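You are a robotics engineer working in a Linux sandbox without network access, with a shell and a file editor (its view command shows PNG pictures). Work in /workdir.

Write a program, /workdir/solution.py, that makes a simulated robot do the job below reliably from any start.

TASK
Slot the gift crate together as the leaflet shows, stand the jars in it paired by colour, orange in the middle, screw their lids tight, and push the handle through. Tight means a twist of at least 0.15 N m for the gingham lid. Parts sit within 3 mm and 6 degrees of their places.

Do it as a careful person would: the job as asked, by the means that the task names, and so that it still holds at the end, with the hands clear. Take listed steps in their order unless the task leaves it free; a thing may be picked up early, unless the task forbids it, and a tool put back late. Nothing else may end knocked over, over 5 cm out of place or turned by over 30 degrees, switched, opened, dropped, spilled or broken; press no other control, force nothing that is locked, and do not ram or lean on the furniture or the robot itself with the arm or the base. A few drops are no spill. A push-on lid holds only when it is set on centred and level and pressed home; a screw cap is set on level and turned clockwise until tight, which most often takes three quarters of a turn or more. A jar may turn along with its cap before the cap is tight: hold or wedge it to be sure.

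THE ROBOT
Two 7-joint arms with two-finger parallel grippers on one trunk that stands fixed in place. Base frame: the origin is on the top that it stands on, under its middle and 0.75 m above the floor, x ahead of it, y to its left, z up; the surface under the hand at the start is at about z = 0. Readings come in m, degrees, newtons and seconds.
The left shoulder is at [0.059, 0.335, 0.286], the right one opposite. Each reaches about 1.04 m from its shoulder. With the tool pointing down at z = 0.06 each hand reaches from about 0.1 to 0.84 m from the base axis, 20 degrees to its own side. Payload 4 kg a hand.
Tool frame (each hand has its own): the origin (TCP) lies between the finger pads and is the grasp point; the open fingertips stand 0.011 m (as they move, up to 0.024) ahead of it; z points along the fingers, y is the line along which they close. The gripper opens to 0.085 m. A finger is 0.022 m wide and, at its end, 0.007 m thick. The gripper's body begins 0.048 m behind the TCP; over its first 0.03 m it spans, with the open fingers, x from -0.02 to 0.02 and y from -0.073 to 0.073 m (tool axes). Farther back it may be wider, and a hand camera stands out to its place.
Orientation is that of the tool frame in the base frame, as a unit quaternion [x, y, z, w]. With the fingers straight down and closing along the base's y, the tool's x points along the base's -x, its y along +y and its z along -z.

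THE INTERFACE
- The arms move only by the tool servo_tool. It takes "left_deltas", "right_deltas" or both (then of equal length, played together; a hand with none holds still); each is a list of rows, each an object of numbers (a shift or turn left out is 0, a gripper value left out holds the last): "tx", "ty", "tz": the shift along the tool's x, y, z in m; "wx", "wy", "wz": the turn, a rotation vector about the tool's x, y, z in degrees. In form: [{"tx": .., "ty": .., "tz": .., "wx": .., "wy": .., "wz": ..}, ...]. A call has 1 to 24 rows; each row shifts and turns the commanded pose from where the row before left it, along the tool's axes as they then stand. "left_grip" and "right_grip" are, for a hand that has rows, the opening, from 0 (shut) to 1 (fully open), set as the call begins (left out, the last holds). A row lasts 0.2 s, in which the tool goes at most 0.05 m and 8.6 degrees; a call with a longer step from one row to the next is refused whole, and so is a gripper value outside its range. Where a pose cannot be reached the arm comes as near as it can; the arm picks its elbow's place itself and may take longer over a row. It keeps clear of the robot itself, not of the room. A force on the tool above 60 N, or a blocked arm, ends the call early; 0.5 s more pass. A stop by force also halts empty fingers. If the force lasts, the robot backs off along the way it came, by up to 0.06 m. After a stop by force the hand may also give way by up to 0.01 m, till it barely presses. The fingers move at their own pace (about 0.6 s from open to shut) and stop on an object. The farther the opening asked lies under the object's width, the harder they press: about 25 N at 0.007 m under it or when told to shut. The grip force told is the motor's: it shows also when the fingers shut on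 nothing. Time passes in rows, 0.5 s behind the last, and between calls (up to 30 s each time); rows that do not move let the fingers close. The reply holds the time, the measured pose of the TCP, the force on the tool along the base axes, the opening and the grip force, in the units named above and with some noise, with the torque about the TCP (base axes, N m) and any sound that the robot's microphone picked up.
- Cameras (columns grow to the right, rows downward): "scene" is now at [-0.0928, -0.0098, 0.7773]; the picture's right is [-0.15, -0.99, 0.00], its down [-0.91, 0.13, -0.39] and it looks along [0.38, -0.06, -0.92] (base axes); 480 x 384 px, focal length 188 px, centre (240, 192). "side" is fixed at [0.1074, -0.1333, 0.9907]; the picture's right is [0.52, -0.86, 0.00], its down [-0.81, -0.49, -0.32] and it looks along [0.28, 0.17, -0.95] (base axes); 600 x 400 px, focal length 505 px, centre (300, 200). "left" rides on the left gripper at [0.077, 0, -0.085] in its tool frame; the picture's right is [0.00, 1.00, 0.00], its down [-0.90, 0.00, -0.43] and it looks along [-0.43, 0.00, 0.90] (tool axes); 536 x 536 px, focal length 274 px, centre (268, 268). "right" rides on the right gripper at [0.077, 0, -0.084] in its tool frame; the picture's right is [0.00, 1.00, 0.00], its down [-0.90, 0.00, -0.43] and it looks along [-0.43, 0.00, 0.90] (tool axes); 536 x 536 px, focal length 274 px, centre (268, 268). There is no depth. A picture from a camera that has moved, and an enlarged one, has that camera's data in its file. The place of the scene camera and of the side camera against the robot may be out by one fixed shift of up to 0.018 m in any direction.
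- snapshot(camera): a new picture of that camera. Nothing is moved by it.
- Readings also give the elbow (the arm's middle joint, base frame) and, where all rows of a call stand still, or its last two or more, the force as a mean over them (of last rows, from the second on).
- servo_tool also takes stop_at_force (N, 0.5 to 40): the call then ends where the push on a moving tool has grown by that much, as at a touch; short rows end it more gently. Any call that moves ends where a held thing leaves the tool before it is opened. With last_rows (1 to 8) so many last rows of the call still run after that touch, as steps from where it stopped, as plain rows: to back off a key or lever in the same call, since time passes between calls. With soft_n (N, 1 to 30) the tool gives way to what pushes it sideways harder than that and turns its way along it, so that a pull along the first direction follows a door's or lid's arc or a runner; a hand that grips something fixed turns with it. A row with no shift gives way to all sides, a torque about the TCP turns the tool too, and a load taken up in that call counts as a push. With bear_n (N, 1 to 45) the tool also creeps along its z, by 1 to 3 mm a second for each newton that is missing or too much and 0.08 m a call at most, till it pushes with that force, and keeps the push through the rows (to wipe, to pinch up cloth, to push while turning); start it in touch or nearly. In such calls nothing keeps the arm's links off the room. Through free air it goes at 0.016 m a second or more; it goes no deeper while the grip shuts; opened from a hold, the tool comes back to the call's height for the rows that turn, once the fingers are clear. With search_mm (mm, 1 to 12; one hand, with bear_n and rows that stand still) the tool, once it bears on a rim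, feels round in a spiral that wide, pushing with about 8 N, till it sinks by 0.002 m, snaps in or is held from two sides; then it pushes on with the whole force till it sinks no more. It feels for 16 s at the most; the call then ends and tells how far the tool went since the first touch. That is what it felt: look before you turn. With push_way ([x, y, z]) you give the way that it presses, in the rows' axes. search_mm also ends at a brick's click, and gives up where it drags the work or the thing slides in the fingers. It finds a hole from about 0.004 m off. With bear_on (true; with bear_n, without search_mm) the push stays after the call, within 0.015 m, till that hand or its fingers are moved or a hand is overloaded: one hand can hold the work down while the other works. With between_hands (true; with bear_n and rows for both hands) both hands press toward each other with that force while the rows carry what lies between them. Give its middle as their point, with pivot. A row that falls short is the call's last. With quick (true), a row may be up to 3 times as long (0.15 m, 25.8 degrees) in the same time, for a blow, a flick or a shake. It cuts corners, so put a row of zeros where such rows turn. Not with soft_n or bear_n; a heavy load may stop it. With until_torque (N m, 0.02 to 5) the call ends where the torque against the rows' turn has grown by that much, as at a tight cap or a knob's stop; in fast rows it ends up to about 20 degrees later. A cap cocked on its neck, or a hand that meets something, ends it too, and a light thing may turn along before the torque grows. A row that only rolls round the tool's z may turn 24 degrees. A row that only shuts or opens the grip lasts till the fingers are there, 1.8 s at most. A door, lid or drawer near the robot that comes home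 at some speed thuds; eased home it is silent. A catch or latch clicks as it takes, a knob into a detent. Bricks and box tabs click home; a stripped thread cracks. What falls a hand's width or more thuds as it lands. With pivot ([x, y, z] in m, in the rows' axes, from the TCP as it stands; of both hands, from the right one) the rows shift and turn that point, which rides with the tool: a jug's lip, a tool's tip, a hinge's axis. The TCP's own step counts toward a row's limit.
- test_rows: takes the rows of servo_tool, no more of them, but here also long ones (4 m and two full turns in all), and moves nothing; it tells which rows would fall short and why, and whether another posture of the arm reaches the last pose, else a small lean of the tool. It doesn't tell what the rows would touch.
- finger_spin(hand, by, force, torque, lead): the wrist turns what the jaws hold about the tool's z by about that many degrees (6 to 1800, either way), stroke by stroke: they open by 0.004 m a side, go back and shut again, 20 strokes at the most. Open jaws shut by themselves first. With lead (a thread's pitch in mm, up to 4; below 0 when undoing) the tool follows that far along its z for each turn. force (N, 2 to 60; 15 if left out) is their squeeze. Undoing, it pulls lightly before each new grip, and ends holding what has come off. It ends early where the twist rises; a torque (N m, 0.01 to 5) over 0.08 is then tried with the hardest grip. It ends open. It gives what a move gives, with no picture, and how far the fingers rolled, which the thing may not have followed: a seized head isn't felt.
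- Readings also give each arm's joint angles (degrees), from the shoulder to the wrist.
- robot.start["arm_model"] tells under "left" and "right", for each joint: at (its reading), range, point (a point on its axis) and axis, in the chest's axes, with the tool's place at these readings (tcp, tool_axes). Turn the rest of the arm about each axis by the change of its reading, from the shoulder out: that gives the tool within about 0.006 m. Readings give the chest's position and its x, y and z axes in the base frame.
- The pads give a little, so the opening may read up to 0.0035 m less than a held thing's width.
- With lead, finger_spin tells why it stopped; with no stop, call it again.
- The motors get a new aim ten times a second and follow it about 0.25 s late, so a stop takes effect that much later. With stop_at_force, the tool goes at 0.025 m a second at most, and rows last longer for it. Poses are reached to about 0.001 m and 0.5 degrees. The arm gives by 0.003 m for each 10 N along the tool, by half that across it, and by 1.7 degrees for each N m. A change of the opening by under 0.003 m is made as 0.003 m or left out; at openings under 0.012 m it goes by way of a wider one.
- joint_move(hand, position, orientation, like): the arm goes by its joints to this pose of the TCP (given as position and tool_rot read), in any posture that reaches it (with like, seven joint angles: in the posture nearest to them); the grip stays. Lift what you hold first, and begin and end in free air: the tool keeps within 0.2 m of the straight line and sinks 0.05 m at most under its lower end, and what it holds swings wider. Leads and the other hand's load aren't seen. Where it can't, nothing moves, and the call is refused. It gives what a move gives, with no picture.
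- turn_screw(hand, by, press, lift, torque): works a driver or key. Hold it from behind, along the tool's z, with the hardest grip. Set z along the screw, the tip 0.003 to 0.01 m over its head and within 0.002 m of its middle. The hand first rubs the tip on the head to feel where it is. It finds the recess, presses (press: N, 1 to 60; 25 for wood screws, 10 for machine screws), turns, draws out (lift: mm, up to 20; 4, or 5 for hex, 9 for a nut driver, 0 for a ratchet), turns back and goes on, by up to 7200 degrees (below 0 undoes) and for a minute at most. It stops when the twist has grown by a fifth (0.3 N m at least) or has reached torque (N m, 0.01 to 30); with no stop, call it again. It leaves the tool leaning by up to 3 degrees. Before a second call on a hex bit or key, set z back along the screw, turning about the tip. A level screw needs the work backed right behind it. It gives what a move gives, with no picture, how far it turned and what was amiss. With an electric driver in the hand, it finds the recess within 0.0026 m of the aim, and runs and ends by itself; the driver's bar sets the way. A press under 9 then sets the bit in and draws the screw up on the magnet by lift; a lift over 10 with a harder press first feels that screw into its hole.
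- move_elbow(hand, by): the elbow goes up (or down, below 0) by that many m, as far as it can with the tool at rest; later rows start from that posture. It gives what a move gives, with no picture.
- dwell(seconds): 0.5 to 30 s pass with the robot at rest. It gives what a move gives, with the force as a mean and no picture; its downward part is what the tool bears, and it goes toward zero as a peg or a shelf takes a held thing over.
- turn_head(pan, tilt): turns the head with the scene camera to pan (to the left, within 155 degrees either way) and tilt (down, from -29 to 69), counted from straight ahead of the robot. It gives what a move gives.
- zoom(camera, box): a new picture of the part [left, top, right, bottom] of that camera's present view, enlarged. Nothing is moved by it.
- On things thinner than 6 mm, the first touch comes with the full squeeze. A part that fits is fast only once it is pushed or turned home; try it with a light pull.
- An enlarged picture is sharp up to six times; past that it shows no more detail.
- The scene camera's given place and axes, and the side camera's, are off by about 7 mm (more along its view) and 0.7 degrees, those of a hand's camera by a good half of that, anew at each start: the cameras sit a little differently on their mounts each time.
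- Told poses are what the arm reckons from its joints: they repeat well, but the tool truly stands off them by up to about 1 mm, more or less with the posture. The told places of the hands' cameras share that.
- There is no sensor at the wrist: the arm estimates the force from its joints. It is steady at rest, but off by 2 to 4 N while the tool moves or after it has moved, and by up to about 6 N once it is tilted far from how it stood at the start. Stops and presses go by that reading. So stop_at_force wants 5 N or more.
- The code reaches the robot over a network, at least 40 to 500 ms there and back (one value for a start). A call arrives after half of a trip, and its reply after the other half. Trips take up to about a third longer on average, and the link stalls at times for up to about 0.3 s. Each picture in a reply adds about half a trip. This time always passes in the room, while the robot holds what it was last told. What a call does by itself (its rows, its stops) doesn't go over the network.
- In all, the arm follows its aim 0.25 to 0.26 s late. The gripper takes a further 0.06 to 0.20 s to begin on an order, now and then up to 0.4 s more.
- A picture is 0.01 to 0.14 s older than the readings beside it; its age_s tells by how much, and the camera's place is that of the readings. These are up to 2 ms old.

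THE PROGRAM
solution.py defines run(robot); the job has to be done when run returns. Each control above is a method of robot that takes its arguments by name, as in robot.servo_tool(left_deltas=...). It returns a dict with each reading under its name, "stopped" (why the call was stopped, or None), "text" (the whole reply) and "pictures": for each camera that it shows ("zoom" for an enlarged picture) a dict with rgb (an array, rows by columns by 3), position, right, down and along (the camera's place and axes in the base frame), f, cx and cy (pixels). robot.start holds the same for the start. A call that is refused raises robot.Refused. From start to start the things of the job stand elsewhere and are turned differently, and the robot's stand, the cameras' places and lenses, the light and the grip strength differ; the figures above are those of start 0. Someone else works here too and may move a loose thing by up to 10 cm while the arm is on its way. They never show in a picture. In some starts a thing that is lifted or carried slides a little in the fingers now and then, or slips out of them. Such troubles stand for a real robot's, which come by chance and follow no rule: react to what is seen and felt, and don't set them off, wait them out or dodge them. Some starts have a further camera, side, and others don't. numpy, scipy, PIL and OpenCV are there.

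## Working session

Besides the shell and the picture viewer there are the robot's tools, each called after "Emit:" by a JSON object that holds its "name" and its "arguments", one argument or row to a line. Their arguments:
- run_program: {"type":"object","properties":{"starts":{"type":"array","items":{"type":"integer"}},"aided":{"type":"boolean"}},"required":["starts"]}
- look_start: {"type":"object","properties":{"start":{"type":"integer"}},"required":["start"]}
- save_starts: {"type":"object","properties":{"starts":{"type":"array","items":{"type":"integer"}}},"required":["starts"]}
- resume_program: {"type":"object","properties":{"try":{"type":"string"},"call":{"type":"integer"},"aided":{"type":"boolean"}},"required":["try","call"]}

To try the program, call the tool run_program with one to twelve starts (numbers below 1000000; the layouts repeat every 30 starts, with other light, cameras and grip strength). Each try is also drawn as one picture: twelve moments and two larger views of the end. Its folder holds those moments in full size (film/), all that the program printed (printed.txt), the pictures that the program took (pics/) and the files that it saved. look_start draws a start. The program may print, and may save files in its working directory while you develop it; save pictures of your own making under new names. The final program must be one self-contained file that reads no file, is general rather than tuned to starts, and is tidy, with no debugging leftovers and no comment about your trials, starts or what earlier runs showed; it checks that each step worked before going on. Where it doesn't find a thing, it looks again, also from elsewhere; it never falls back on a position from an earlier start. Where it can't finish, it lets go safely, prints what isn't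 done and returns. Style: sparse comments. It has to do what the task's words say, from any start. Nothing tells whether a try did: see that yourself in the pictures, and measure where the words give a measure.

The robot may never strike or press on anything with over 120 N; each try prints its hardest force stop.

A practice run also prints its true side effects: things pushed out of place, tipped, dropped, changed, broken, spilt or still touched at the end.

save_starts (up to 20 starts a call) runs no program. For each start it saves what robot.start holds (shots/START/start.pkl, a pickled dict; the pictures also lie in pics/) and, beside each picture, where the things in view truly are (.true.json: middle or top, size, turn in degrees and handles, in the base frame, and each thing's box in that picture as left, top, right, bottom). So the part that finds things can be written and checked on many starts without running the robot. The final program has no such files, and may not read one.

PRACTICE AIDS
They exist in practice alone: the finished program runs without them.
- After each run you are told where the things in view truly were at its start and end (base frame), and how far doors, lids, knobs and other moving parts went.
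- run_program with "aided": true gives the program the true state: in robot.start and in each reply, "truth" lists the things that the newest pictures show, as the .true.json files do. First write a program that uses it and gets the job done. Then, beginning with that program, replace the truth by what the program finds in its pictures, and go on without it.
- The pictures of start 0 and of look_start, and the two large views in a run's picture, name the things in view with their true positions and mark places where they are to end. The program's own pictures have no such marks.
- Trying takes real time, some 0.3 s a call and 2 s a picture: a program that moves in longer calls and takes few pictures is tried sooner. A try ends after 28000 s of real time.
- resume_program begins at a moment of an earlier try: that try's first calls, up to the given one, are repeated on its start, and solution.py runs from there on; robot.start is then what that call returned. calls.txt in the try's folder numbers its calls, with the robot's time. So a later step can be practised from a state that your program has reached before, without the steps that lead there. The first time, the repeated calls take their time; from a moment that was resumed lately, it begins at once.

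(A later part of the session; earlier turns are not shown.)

```bash
cd /workdir; wc -l src/*.py; cat tools/build.py; cat src/a_geom.py
```

```text
   388 src/a_geom.py
   199 src/b_fit.py
    51 src/base0.py
   400 src/c_find.py
   181 src/d_arm.py
    81 src/dev_motion.py
   160 src/e_plan.py
   766 src/f_job.py
    18 src/run_hand.py
    26 src/run_survey.py
    70 src/z_debug.py
  2340 total
"""build.py dev [resume state file] | final"""
import sys, glob, re
text=''.join(open(f).read() for f in sorted(glob.glob('/workdir/src/[a-y]_*.py')))
if sys.argv[1]=='dev':
    text+=open('/workdir/src/z_debug.py').read()+'RESUME = %r\n'%(('/workdir/'+sys.argv[2]) if len(sys.argv)>2 else None)
else:
    lines=[l for l in text.split('\n') if not l.endswith('# dbg')]
    text='\n'.join(l[4:-len('  # dedent')] if l.endswith('# dedent') else l for l in lines)
compile(text,'solution.py','exec')
open('/workdir/solution.py','w').write(text); print(len(text.split('\n')),'lines')
from contextlib import suppress
from functools import cached_property, lru_cache

import cv2
import numpy as np
from scipy.optimize import least_squares
from scipy.spatial import ConvexHull
from scipy.spatial.transform import Rotation

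MM = 1e-3
DOWN = np.diag([-1.0, 1.0, -1.0])
UP = np.array([0.0, 0.0, 1.0])
MAT = 9 * MM
LEAD, THREAD, TIGHT = 4.5 * MM, 180, 0.15
LID_WIDTH, LID_RELEASE = 42 * MM, 48 * MM


class Trouble(Exception):
    pass


# ---------------------------------------------------------------- geometry

def rot(axis, degrees):
    R, angle, k = np.eye(3), np.radians(degrees), 'xyz'.index(axis)
    R[k - 2, k - 2] = R[k - 1, k - 1] = np.cos(angle)
    R[k - 1, k - 2], R[k - 2, k - 1] = np.sin(angle), -np.sin(angle)
    return R


def spin(vector):
    return Rotation.from_rotvec(vector).as_matrix()


def spin_of(R):
    return Rotation.from_matrix(R).as_rotvec()


def pose(p=(0, 0, 0), R=np.eye(3)):
    T = np.eye(4)
    T[:3, :3], T[:3, 3] = R, p
    return T


def inverse(T):
    return pose(-T[:3, :3].T @ T[:3, 3], T[:3, :3].T)


def apply(T, points):
    return np.asarray(points, float) @ T[:3, :3].T + T[:3, 3]


def unit(v):
    return v / np.maximum(np.linalg.norm(v, axis=-1, keepdims=True), 1e-12)


def wrap(angle, period=360.0):
    return (angle + period / 2) % period - period / 2


def heading(v):
    return np.degrees(np.arctan2(v[1], v[0]))


def angle_between(a, b):
    return np.degrees(np.arccos(np.clip(unit(a) @ unit(b), -1, 1)))


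def swing(a, b):
    """The shortest turn from one direction to another."""
    return spin(unit(np.cross(a, b)) * np.radians(angle_between(a, b)))


def facing(yaw, lean_x=0.0, lean_y=0.0):
    return spin(np.radians([lean_x, lean_y, 0])) @ rot('z', yaw) @ DOWN


def frame_of(stance):
    return pose(stance[:3], facing(*stance[3:]))


def angles_of(R, near):
    lean = unit(np.cross(R[:, 2], UP)) * angle_between(R[:, 2], -UP)
    return np.r_[near + wrap(heading(spin(-np.radians(lean)) @ -R[:, 0]) - near), lean[:2]]


def apart(A, B):
    """The distance and the angle between two poses."""
    cosine = (np.trace(A[:3, :3].T @ B[:3, :3]) - 1) / 2
    return np.linalg.norm(A[:3, 3] - B[:3, 3]), np.degrees(np.arccos(np.clip(cosine, -1, 1)))


def close_to(A, B, distance, degrees):
    return all(np.less(apart(A, B), (distance, degrees)))


def shifted(T, shift, R=np.eye(3)):
    """A pose moved along the base's axes and turned about its own origin."""
    return pose(T[:3, 3] + shift, R @ T[:3, :3])


def x_up(T):
    """The pose turned about its z so that its x points as far up as it can."""
    return T @ pose(R=rot('z', heading(T[2, :2])))


class Solid:
    """A union of convex pieces, each given by its corners."""

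    def __init__(self, pieces):
        self.pieces = [np.asarray(piece, float) for piece in pieces]
        self.planes = [np.unique(ConvexHull(piece).equations.round(7), axis=0) for piece in self.pieces]
        self.corners = np.vstack(self.pieces)
        self.reach = np.linalg.norm(self.corners, axis=1).max()

    @cached_property
    def skin(self):
        """Points along the edges of the pieces."""
        points = []
        for piece in self.pieces:
            for a, b in {(min(i, j), max(i, j)) for face in ConvexHull(piece).simplices for i, j in zip(face, np.roll(face, 1))}:
                points.append(np.linspace(piece[a], piece[b], min(int(np.linalg.norm(piece[a] - piece[b]) / 0.005), 30) + 2))
        points = np.vstack(points)
        return points[np.unique(np.round(points / 0.002), axis=0, return_index=True)[1]]

    def distance(self, points):
        return np.min([(points @ eq[:, :3].T + eq[:, 3]).max(1) for eq in self.planes], axis=0)

    def hides(self, points, eye, grow):
        hidden = np.zeros(len(points), bool)
        for eq in self.planes:
            at_point = points @ eq[:, :3].T + eq[:, 3] - grow
            slope = eq[:, :3] @ eye + eq[:, 3] - grow - at_point
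            cross = -at_point / np.where(np.abs(slope) < 1e-12, 1e-12, slope)
            enter = np.where(slope <= -1e-12, cross, 0).max(1)
            leave = np.where(slope > -1e-12, cross, 1).min(1)
            hidden |= np.maximum(enter, 0) < np.minimum(leave, 1)
        return hidden


def gap(a, A, b, B, within):
    """The distance between two posed solids, as far as it is less than within."""
    pairs = [(a, b, inverse(B) @ A), (b, a, inverse(A) @ B)]
    for one, other, T in pairs:
        corners = apply(T, one.corners)
        if (corners.min(0) > other.corners.max(0) + within).any() or (corners.max(0) < other.corners.min(0) - within).any():
            return within
    least = within
    for one, other, T in pairs:
        points = apply(T, one.skin)
        points = points[((points > other.corners.min(0) - within) & (points < other.corners.max(0) + within)).all(1)]
        least = other.distance(points).min(initial=least)
    return least


def extrude(polygon, thickness):
    return np.array([(x, y, z) for y in (-thickness / 2, thickness / 2) for x, z in polygon], float)


def box(x, y, z):
    return np.array([(a, b, c) for a in x for b in y for c in z], float)


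def panel(x0, x1, z0, z1, top=0.0, bottom=0.0):
    lower = [(x0, z0 + bottom), (x0 + bottom, z0), (x1 - bottom, z0), (x1, z0 + bottom)]
    upper = [(x1, z1 - top), (x1 - top, z1), (x0 + top, z1), (x0, z1 - top)]
    return (lower if bottom else lower[1:3]) + (upper if top else upper[1:3])


def both_sides(polygon):
    return [polygon, [(-x, z) for x, z in reversed(polygon)]]


def ring(radius, z, count=32):
    a = np.arange(count) * 2 * np.pi / count
    return np.c_[radius * np.cos(a), radius * np.sin(a), np.full(count, z)]


def rounded_square(half, corner, z, count=32):
    circle = ring(1.15 * half, 0, count)
    core = np.clip(circle, corner - half, half - corner)
    return core + corner * unit(circle - core) + [0, 0, z]


class Plate(Solid):
    """A flat part: x along it, y through it, z up, origin in its middle. Outlines are in mm, anticlockwise."""

    def __init__(self, name, polygons, thickness=8.0, hole=None):
        every = np.vstack(polygons)
        centre = (every.min(0) + every.max(0)) / 2
        polygons = [(np.array(p, float) - centre) * MM for p in polygons]
        self.name, self.thickness, self.tint = name, thickness * MM, shade
        self.length, self.height = np.ptp(every, axis=0) * MM
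        self.turns = [np.eye(3), rot('z', 180)]
        super().__init__([extrude(p, self.thickness) for p in polygons])
        rows = []
        across = np.array([0.0, 1.0, 0.0])
        for polygon in polygons:
            a = np.insert(polygon, 1, 0, axis=1)
            b = np.roll(a, -1, axis=0)
            span = np.linalg.norm(b - a, axis=1)
            way = unit(b - a)
            out = np.cross(across, way)
            for k in range(len(a)):
                line = a[k] + np.outer(np.arange(0.25 * MM, span[k], 0.5 * MM), way[k])
                free = np.r_[0, self.distance(line + 0.3 * MM * out[k]) > 0, 0]
                for i, j in np.flatnonzero(np.diff(free)).reshape(-1, 2):
                    size = (j - i) * 0.5 * MM
                    count = int(np.ceil(size / (9 * MM)))
                    for n in range(count * (size > 3 * MM)):
                        middle = a[k] + way[k] * (i * 0.5 * MM + size * (n + 0.5) / count)
                        for s in (-1, 1):
                            rows.append([*(middle + across * s * self.thickness / 2), *(way[k] * size / count * 0.35),
                                         *(across * s), *out[k], 20 * MM, self.thickness])
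                beside = [a[k] + 0.5 * MM * way[k] + 0.3 * MM * out[k], a[k] - 0.5 * MM * way[k - 1] + 0.3 * MM * out[k - 1]]
                if (self.distance(np.array(beside)) > 0).all():
                    rows.append([*a[k], *(across * self.thickness * 0.3), *out[k - 1], *out[k], span[k - 1], span[k]])
        if hole:
            self.hole = np.array([0, 0, (hole[0] - centre[1]) * MM])
            for out in ring(1, 0, 12)[:, [0, 2, 1]]:
                for s in (-1, 1):
                    rows.append([*(self.hole + out * hole[1] * MM + across * s * self.thickness / 2),
                                 *(np.cross(across, out) * MM), *(across * s), *(across * s), 20 * MM, -20 * MM])
        rows = np.array(rows)
        self.middles, self.halves = rows[:, :3], rows[:, 3:6]
        self.normals, self.widths = rows[:, 6:12].reshape(-1, 2, 3), rows[:, 12:]
        lengthwise = np.abs(unit(self.halves)[:, 0]) > 0.9
        self.groups = np.where(lengthwise, self.middles[:, 2] > 0, 3 + np.round(self.middles[:, 0] / self.length * 2 * 0.7))

    def edges(self, view, T):
        """Visible edge stubs: middles, half lengths, the sign of the tint's step (0 for any) and groups."""
        eye = apply(inverse(T), view.eye)
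        sight = eye - self.middles
        cosine = np.einsum('nkj,nj->nk', self.normals, unit(sight))
        pixels = self.widths * cosine * view.f / np.linalg.norm(sight, axis=1)[:, None]
        outline = (pixels.max(1) > 0) & (pixels.min(1) <= 0) & (cosine.max(1) > 0)
        crease = (pixels.min(1) > 2.5) & (np.einsum('nj,nj->n', *self.normals.transpose(1, 0, 2)) < 0.9)
        keep = np.flatnonzero(outline | crease)
        keep = keep[~self.hides(self.middles[keep], eye, -0.05 * MM)]
        return apply(T, self.middles[keep]), self.halves[keep] @ T[:3, :3].T, np.zeros(len(keep)), self.groups[keep]


class Round(Solid):
    """A turned part about z, origin in its middle, seen by its silhouette and by loops on top. Sizes in mm."""

    def __init__(self, name, pieces, tint, silhouette=None, loops=(), screen=None, folds=1, marks=np.zeros((0, 8))):
        super().__init__([piece * MM for piece in pieces])
        self.name, self.tint, self.silhouette, self.marks = name, tint, silhouette, marks
        self.loops = [(points * MM, sign) for points, sign in loops]
        self.screen = None if screen is None else Solid([screen * MM])
        self.height = np.ptp(self.corners[:, 2])
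        self.turns = [rot('z', 360 * k / folds) for k in range(folds)]

    def edges(self, view, T):
        eye = apply(inverse(T), view.eye)
        rows = [self.marks]
        for number, (points, sign) in enumerate(self.loops):
            sight = unit(eye - points)
            keep = sight[:, 2] > 0.3
            if self.screen:
                keep &= ~self.screen.hides(points, eye, 0)
            if self.silhouette is not None:
                keep &= (sight * unit(points * [1, 1, 0])).sum(1) > 0.2
            halves = (np.roll(points, -1, axis=0) - np.roll(points, 1, axis=0)) * 0.17
            rows.append(np.c_[points, halves, np.full(len(points), sign), np.full(len(points), number)][keep])
        if self.silhouette is not None:
            pixels = view.project(apply(T, self.corners))
            order = cv2.convexHull(pixels.astype(np.float32), clockwise=True, returnPoints=False)[:, 0]
            for a, b in zip(self.corners[order], self.corners[np.roll(order, -1)]):
                count = int(np.ceil(np.linalg.norm(b - a) / (9 * MM)))
                middles = a + np.outer((np.arange(count) + 0.5) / count, b - a)
                group = 4 + (np.sign(a[2]) if count == 1 and self.height > 0.1 else 0)
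                rows.append(np.c_[middles, np.tile([*((b - a) / count * 0.35), self.silhouette, group], (count, 1))])
        rows = np.vstack(rows)
        return apply(T, rows[:, :3]), rows[:, 3:6] @ T[:3, :3].T, rows[:, 6], rows[:, 7]


def checks(size, radius, z):
    """Edge stubs of a gingham pattern with a corner in the middle, in the form that Round keeps them."""
    cells = [(k, (j + 0.5) * size) for k in range(-6, 7) for j in range(-6, 6) if (j + k) % 2 and np.hypot(k, j + 0.5) * size < radius]
    rows = np.array([row for k, v in cells for row in ((k * size, v, z, 0, 0.3 * size, 0, (-1) ** k, 2),
                                                       (v, k * size, z, -0.3 * size, 0, 0, (-1) ** k, 3))])
    return rows * ([MM] * 6 + [1, 1])


def shade(rgb):
    lab = cv2.cvtColor(cv2.GaussianBlur(rgb, (0, 0), 0.6) / 255, cv2.COLOR_RGB2Lab)
    return lab * np.float32([1.0, 1.3, 1.3])


def redness(rgb):
    r, g, b = cv2.split(cv2.GaussianBlur(rgb, (0, 0), 0.6))
    return 0.15 * np.maximum((r - g) - 1.2 * np.abs(g - b), -20)


def rosiness(rgb):
    """Red against white, with faint detail lifted, as under a glare."""
    r, g, _ = cv2.split(cv2.GaussianBlur(rgb, (0, 0), 0.6))
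    rosy = 45 * (r - g) / (r + g + 20)
    detail = rosy - cv2.GaussianBlur(rosy, (0, 0), 3)
    return rosy + detail * np.clip(4 / (cv2.GaussianBlur(np.abs(detail), (0, 0), 2) + 0.01) - 1, 0, 8)


def reddish(rgb):
    return cv2.morphologyEx(np.clip(redness(rgb), 0, 1), cv2.MORPH_CLOSE, np.ones((5, 5)))


def hue_mask(low, high, saturation, value=(0.1, 2.0)):
    def mask(rgb):
        h, s, v = cv2.split(cv2.cvtColor(cv2.GaussianBlur(rgb, (0, 0), 0.8) / 255, cv2.COLOR_RGB2HSV))
        return ((h - low) % 360 <= high - low) & (s >= saturation[0]) & (s < saturation[1]) & (v > value[0]) & (v < value[1])
    return mask


def plain(rgb):
    return rgb


GREEN, BLUE = hue_mask(65, 165, (0.1, 0.55)), hue_mask(175, 240, (0.1, 0.7))
WHITE = hue_mask(0, 360, (0, 0.17), (0.45, 2.0))
JAMS = {'cherry': hue_mask(-20, 12, (0.5, 2)), 'apricot': hue_mask(14, 45, (0.35, 2)), 'grape': hue_mask(245, 320, (0.3, 2))}

END = Plate('end', [panel(-20, 20, 0, 11, bottom=1.5), panel(-70, 70, 11, 30),
                    *both_sides(panel(60.5, 70, 30, 49, top=1.5)),
                    [(-51.5, 30), (51.5, 30), (51.5, 49), (17.3, 104), (-17.3, 104), (-51.5, 49)],
                    [(-17.3, 104), (17.3, 104), (16, 118.7), (11, 124.2), (4, 126), (-4, 126), (-11, 124.2), (-16, 118.7)]],
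            hole=(111, 6.5))
SIDE = Plate('side', [panel(-98, 98, 19, 38), panel(-79.5, 79.5, 0, 19, bottom=1.5),
                      *both_sides(panel(88.5, 98, 0, 19, bottom=1.5))])
LONG = Plate('long divider', [panel(-79, 79, 0, 15), panel(-23.5, 23.5, 15, 30, top=1.5),
                              *both_sides(panel(32.5, 79, 15, 30, top=1.5))])
SHORT = Plate('short divider', [panel(-51, 51, 15, 30), *both_sides(panel(4.5, 51, 0, 15, bottom=1.5))])
BASE = Plate('base', [panel(-79.5, 79.5, -70, 70), *both_sides(panel(88.5, 100, -70, 70)),
                      *both_sides(panel(79.5, 88.5, 20.5, 70)), *both_sides(panel(79.5, 88.5, -70, -20.5))], 12.0)

JAR = Round('jar', [np.vstack([rounded_square(22, 7.5, z, 16) for z in (-26, 11)] + [ring(18, 16, 16)]),
                    np.vstack([ring(18, 16, 16), ring(18, 26, 16)])], shade,
            loops=[(ring(16.4, 21.4, 24), 0), (rounded_square(20.5, 7, 10, 32), 0)],
            screen=np.vstack([ring(18.5, 14, 16), ring(18.5, 20, 16)]), folds=4)
LID = Round('lid', [np.vstack([ring(21.3, -5.5, 24), ring(21.3, 3.7, 24), ring(20, 5.5, 24)])], redness,
            silhouette=1, loops=[(ring(19.5, 5.5, 24), -1)], folds=24)
GINGHAM = Round('lid', [LID.corners / MM], rosiness, silhouette=1, marks=checks(3.25, 18, 5.5))
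HANDLE = Round('handle', [np.vstack([ring(r, z * s, 16) for r, z in ((6, 98.5), (5, 99.5)) for s in (-1, 1)])], shade, silhouette=0)


# ---------------------------------------------------------------- gripper

def linkage(opening):
    """The finger's joint (y, z in mm, tool frame) for an opening in m."""
    y = opening / 2 / MM + 7.6
    return y, -77.0 + np.sqrt(57.15 ** 2 - (y - 12.7) ** 2)


def tip_reach(opening):
    return (linkage(opening)[1] + 44.6) * MM


def bar(a, b, radius, half_width):
    disc = ring(radius, 0, 8)[:, :2]
    return np.array([(x, y, z) for x in (-half_width, half_width) for y, z in np.vstack([disc + a, disc + b])])


@lru_cache(None)
def gripper_at(millimetres, whole):
    inner = millimetres / 2
    y, z = linkage(millimetres * MM)
    tip = z + 44.6
    swing = np.arcsin((y - 12.7) / 57.15)
    knuckle = np.array([30.6, -82.5]) + 31.7 * np.array([np.sin(swing + 0.97), np.cos(swing + 0.97)])
    outer = np.array([y + 17.7, z - 6.2])
    finger = [box((-11, 11), (inner, inner + 6.5), (tip - 37.5, tip)),
              box((-7.5, 7.5), (inner + 6.5, inner + 12.8), (z, tip - 6.3)),
              bar((y, z), outer, 6.2, 13.5), bar(outer, knuckle, 6.2, 13.5), bar(knuckle, (30.6, -82.5), 7, 6),
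              bar((y, z), (12.7, -77), 6.2, 13.5), bar((0.7 * y + 3.8, 0.7 * z - 23), (12.7, -77), 6.2, 19.5)]
    palm = np.vstack([box((-15, 15), (-21, 21), (-47, -48)), box((-15, 15), (-42, 42), (-78, -100))])
    behind = [np.vstack([ring(39, -95, 12), ring(39, -150, 12)]), np.vstack([ring(52, -150, 12), ring(52, -340, 12)]),
              box((-56, -29), (-13, 13), (-135, -79)), box((60, 96), (-15, 15), (-116, -79)),
              box((35, 70), (-8, 8), (-122, -98)), box((0, 75), (-48, 48), (-182, -150))]
    return Solid([p * MM for p in finger + [p * [1, -1, 1] for p in finger] + [palm] + behind * whole])


def fingers(opening):
    """The part of a hand that its own camera sees."""
    return gripper_at(round(opening / MM), False)


def hand(opening):
    return gripper_at(round(opening / MM), True)
```

```bash
cd /workdir; cat src/b_fit.py
```

```text
# ---------------------------------------------------------------- pictures and model fitting

class Mount:
    """How a hand camera truly sits, relative to where it is told to be, and its white balance."""

    def __init__(self):
        self.error, self.gain = np.eye(4), np.ones(3, np.float32)


def camera_pose(picture):
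    axes = np.array([picture['right'], picture['down'], picture['along']], float).T
    return pose(picture['position'], Rotation.from_matrix(axes).as_matrix())


class View:
    def __init__(self, picture, mount, tool, opening, blockers=()):
        self.rgb = np.ascontiguousarray(picture['rgb'][..., :3]).astype(np.float32)
        self.told = camera_pose(picture)
        self.f, self.centre = picture['f'], np.array([picture['cx'], picture['cy']]) - 0.5
        self.size = np.array(self.rgb.shape[1::-1])
        self.mount, self.tool, self.opening, self.blockers = mount, tool, opening, blockers
        self.layers = {}

    @property
    def frame(self):
        return self.told @ self.mount.error

    @property
    def eye(self):
        return self.frame[:3, 3]

    def move(self, T):
        """Correct the place that the picture was taken from."""
        self.told, self.tool = T @ self.told, T @ self.tool

    def project(self, points):
        local = apply(inverse(self.frame), points)
        return self.centre + self.f * local[..., :2] / np.maximum(local[..., 2:], 1e-3)

    def on_level(self, pixels, z):
        rays = np.insert((np.asarray(pixels, float) - self.centre) / self.f, 2, 1, axis=-1) @ self.frame[:3, :3].T
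        return self.eye + rays * (z - self.eye[2]) / np.minimum(rays[..., 2:], -1e-3)

    def sees(self, points, others=(), border=4):
        pixels = self.project(points)
        seen = ((pixels > border) & (pixels < self.size - 1 - border)).all(1)
        solids = [(fingers(self.opening), self.tool, 0.8 * MM)] + [(s, T, 1.5 * MM) for s, T in self.blockers]
        for solid, T, grow in solids + [(s, T, -0.2 * MM) for s, T in others]:
            if seen.any():
                back = inverse(T)
                seen[seen] = ~solid.hides(apply(back, points[seen]), apply(back, self.eye), grow)
        return seen

    def uncovered(self):
        """1 where the picture shows the room rather than the gripper."""
        if 'uncovered' not in self.layers:
            mask = np.zeros(self.rgb.shape[:2], np.uint8)
            mask[2:-2, 2:-2] = 1
            for piece in fingers(self.opening).pieces:
                cv2.fillConvexPoly(mask, cv2.convexHull(self.project(apply(self.tool, piece)).astype(np.int32)), 0)
            self.layers['uncovered'] = cv2.erode(mask, np.ones((9, 9))).astype(np.float32)
        return self.layers['uncovered']

    def sharpness(self, points):
        """Pixels to the millimetre on a level surface at these points."""
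        sight = self.eye - points
        return self.f * MM * np.maximum(sight[..., 2], 0) / (sight ** 2).sum(-1)

    def layer(self, function):
        key = (function, *self.mount.gain)
        if key not in self.layers:
            self.layers[key] = function(self.rgb * self.mount.gain).astype(np.float32).reshape(*self.rgb.shape[:2], -1)
        return self.layers[key]


def sample(image, pixels):
    maps = pixels.reshape(len(pixels), -1, 2).astype(np.float32)
    values = cv2.remap(image, maps, None, cv2.INTER_LINEAR, borderMode=cv2.BORDER_REPLICATE)
    return values.reshape(*pixels.shape[:-1], -1)


def find_edges(view, model, T, reach, others=()):
    """Match the model's visible edges to the picture within reach pixels."""
    points, halves, sign, group = model.edges(view, T)
    if len(points):
        along = (view.project(points + halves) - view.project(points - halves)) / 2
        keep = view.sees(points, others) & (np.linalg.norm(along, axis=1) > 0.5)
        points, along, sign, group = points[keep], along[keep], sign[keep], group[keep]
    if not len(points):
        return None
    pixels = view.project(points)
    normal = unit(along[:, ::-1] * [1, -1])
    steps = np.arange(-np.ceil(reach * 2) - 2, np.ceil(reach * 2) + 3) / 2
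    grid = (pixels[:, None, None] + steps[:, None, None] * normal[:, None, None]
            + np.linspace(-1, 1, 5)[:, None] * along[:, None, None])
    profile = sample(view.layer(model.tint), grid).mean(2)
    slope = profile[:, 2:] - profile[:, :-2]
    strength = np.where(sign[:, None] == 0, np.linalg.norm(slope, axis=2), slope[..., 0] * sign[:, None])
    left, middle, right = strength[:, :-2], strength[:, 1:-1], strength[:, 2:]
    offsets = steps[2:-2]
    merit = np.where((middle >= left) & (middle > right), np.sqrt(np.maximum(middle, 0)), 0)
    best = np.argmax(merit * np.exp(-0.7 * (offsets / reach) ** 2), axis=1)
    rows = np.arange(len(points))
    a, b, c = left[rows, best], middle[rows, best], right[rows, best]
    shift = offsets[best] + 0.25 * np.clip((a - c) / np.minimum(a - 2 * b + c, -1e-6), -1, 1)
    weight = np.clip((merit[rows, best] ** 2 - 0.7) / 2.5, 0, 1)
    return dict(points=points, normal=normal, target=pixels + shift[:, None] * normal, shift=shift, weight=weight,
                group=group, brighter=np.tanh(slope[rows, best + 1, 0] / 4))


def fit(model, T, views, free, reach=(6, 4, 2.5, 1.5, 1.5), others=(), axes=np.eye(3), mount=None):
    """Refine a pose on edges. free: expected error along and about the axes, in mm and degrees.

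    Bright faces bloom into dark ones by some part of a pixel, which is fitted along, as is the seat of a given mount.
    Returns the pose and the share of edges that agree with it."""
    sigma = np.maximum(np.r_[np.array(free[:3]) * MM, np.radians(free[3:]), 0.6], 1e-7)
    if mount:
        sigma = np.r_[sigma, [5 * MM] * 3, [0.01] * 3]
    start, T, bloom = T, T.copy(), 0.0
    for pixels in reach:
        found = [(view, find_edges(view, model, T, pixels, others)) for view in views]
        found = [(view, e, apply(inverse(T), e['points'])) for view, e in found if e]
        if not found:
            return T, 0.0
        for _ in range(3):
            state = np.r_[(T[:3, 3] - start[:3, 3]) @ axes, spin_of(T[:3, :3] @ start[:3, :3].T) @ axes, bloom]
            if mount:
                state = np.r_[state, mount.error[:3, 3], spin_of(mount.error[:3, :3])]
            normal, push = np.diag(sigma ** -2), -state / sigma ** 2
            for view, e, local in found:
                frame, points = view.frame, apply(T, local)
                seen = apply(inverse(frame), points)
                miss = ((view.project(points) - e['target']) * e['normal']).sum(1) - bloom * e['brighter']
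                pull = np.c_[e['normal'], -(e['normal'] * seen[:, :2]).sum(1) / seen[:, 2]] * view.f / seen[:, 2:]
                world = pull @ frame[:3, :3].T
                J = np.c_[world @ axes, np.cross(points - T[:3, 3], world) @ axes, -e['brighter']]
                if mount:
                    J = np.c_[J, -pull, -np.cross(seen, pull)]
                weight = e['weight'] / (1 + (miss / (0.3 * pixels)) ** 2) ** 2 / (0.4 * pixels) ** 2
                normal, push = normal + J.T @ (J * weight[:, None]), push - J.T @ (miss * weight)
            step = np.linalg.solve(normal, push)
            T, bloom = pose(T[:3, 3] + axes @ step[:3], spin(axes @ step[3:6]) @ T[:3, :3]), bloom + step[6]
            if mount:
                mount.error = mount.error @ pose(step[7:10], spin(step[10:]))
    return T, agreement(model, T, views, others)


def best_fit(model, T, views, free, others=(), axes=np.eye(3), enough=0.8):
    """A fit that also tries poses round about as long as the agreement is less than enough."""
    def fit_from(start):
        return fit(model, start, views, free, (5, 4, 3, 2, 1.5, 1.5), others, axes)

    best = fit_from(T)
    nudges = [(k, sign * free[k]) for k in range(6) for sign in (-1, 1) if free[k] > 1.5]
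    for _ in range(3):
        if best[1] >= enough or not nudges:
            break
        better = max((fit_from(shifted(best[0], axes[:, k] * size * MM) if k < 3 else
                               shifted(best[0], 0, spin(axes[:, k - 3] * np.radians(size)))) for k, size in nudges),
                     key=lambda found: found[1])
        if better[1] < best[1] + 0.02:
            break
        best = better
    return best


def agreement(model, T, views, others=()):
    """How well the pictures bear out the model's edges, 0 to 1. Every group of edges has a say."""
    found = [e for e in (find_edges(view, model, T, 2.0, others) for view in views) if e]
    if not found:
        return 0.0
    marks = np.concatenate([e['weight'] * np.exp(-0.5 * e['shift'] ** 2) for e in found])
    groups = np.concatenate([e['group'] for e in found])
    means = [(marks[groups == g].sum() + 0.5) / (np.sum(groups == g) + 1) for g in np.unique(groups)]
    return np.exp(np.mean(np.log(means))) * min(1, len(marks) / 12)


def weave(view, T, others=()):
    """How far the checks on a lid are turned against its pose, within a quarter turn."""
    grid = np.mgrid[-16:17, -16:17].reshape(2, -1).T * MM
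    grid = np.insert(grid[np.hypot(*grid.T) < 16.5 * MM], 2, LID.height / 2, axis=1)
    grid = grid[view.sees(apply(T, grid), others)]
    if len(grid) < 200:
        return None
    values = sample(view.layer(redness), view.project(apply(T, grid)))[:, 0]
    along = grid @ ring(1, 0, 240)[:120].T
    waves = [np.abs((values - values.mean()) @ np.exp(2j * np.pi * along / period)) for period in np.arange(5.6, 7.5, 0.3) * MM]
    return wrap(1.5 * np.argmax(np.reshape(np.max(waves, axis=0), (2, 60)).prod(0)), 90)


def fit_checks(T, views, free, others=(), axes=np.eye(3), turns=(0, 90, 180, 270)):
    """Fit a lid by its checks, which may lie four ways round unless its turn is known."""
    yaw = next((yaw for yaw in (weave(view, T, others) for view in views) if yaw is not None), None)
    if yaw is None:
        return T, 0.0
    return max((fit(GINGHAM, T @ pose(R=rot('z', yaw + turn)), views, free, (5, 4, 3, 2, 1.5, 1.5), others, axes)
                for turn in turns), key=lambda found: found[1])
```

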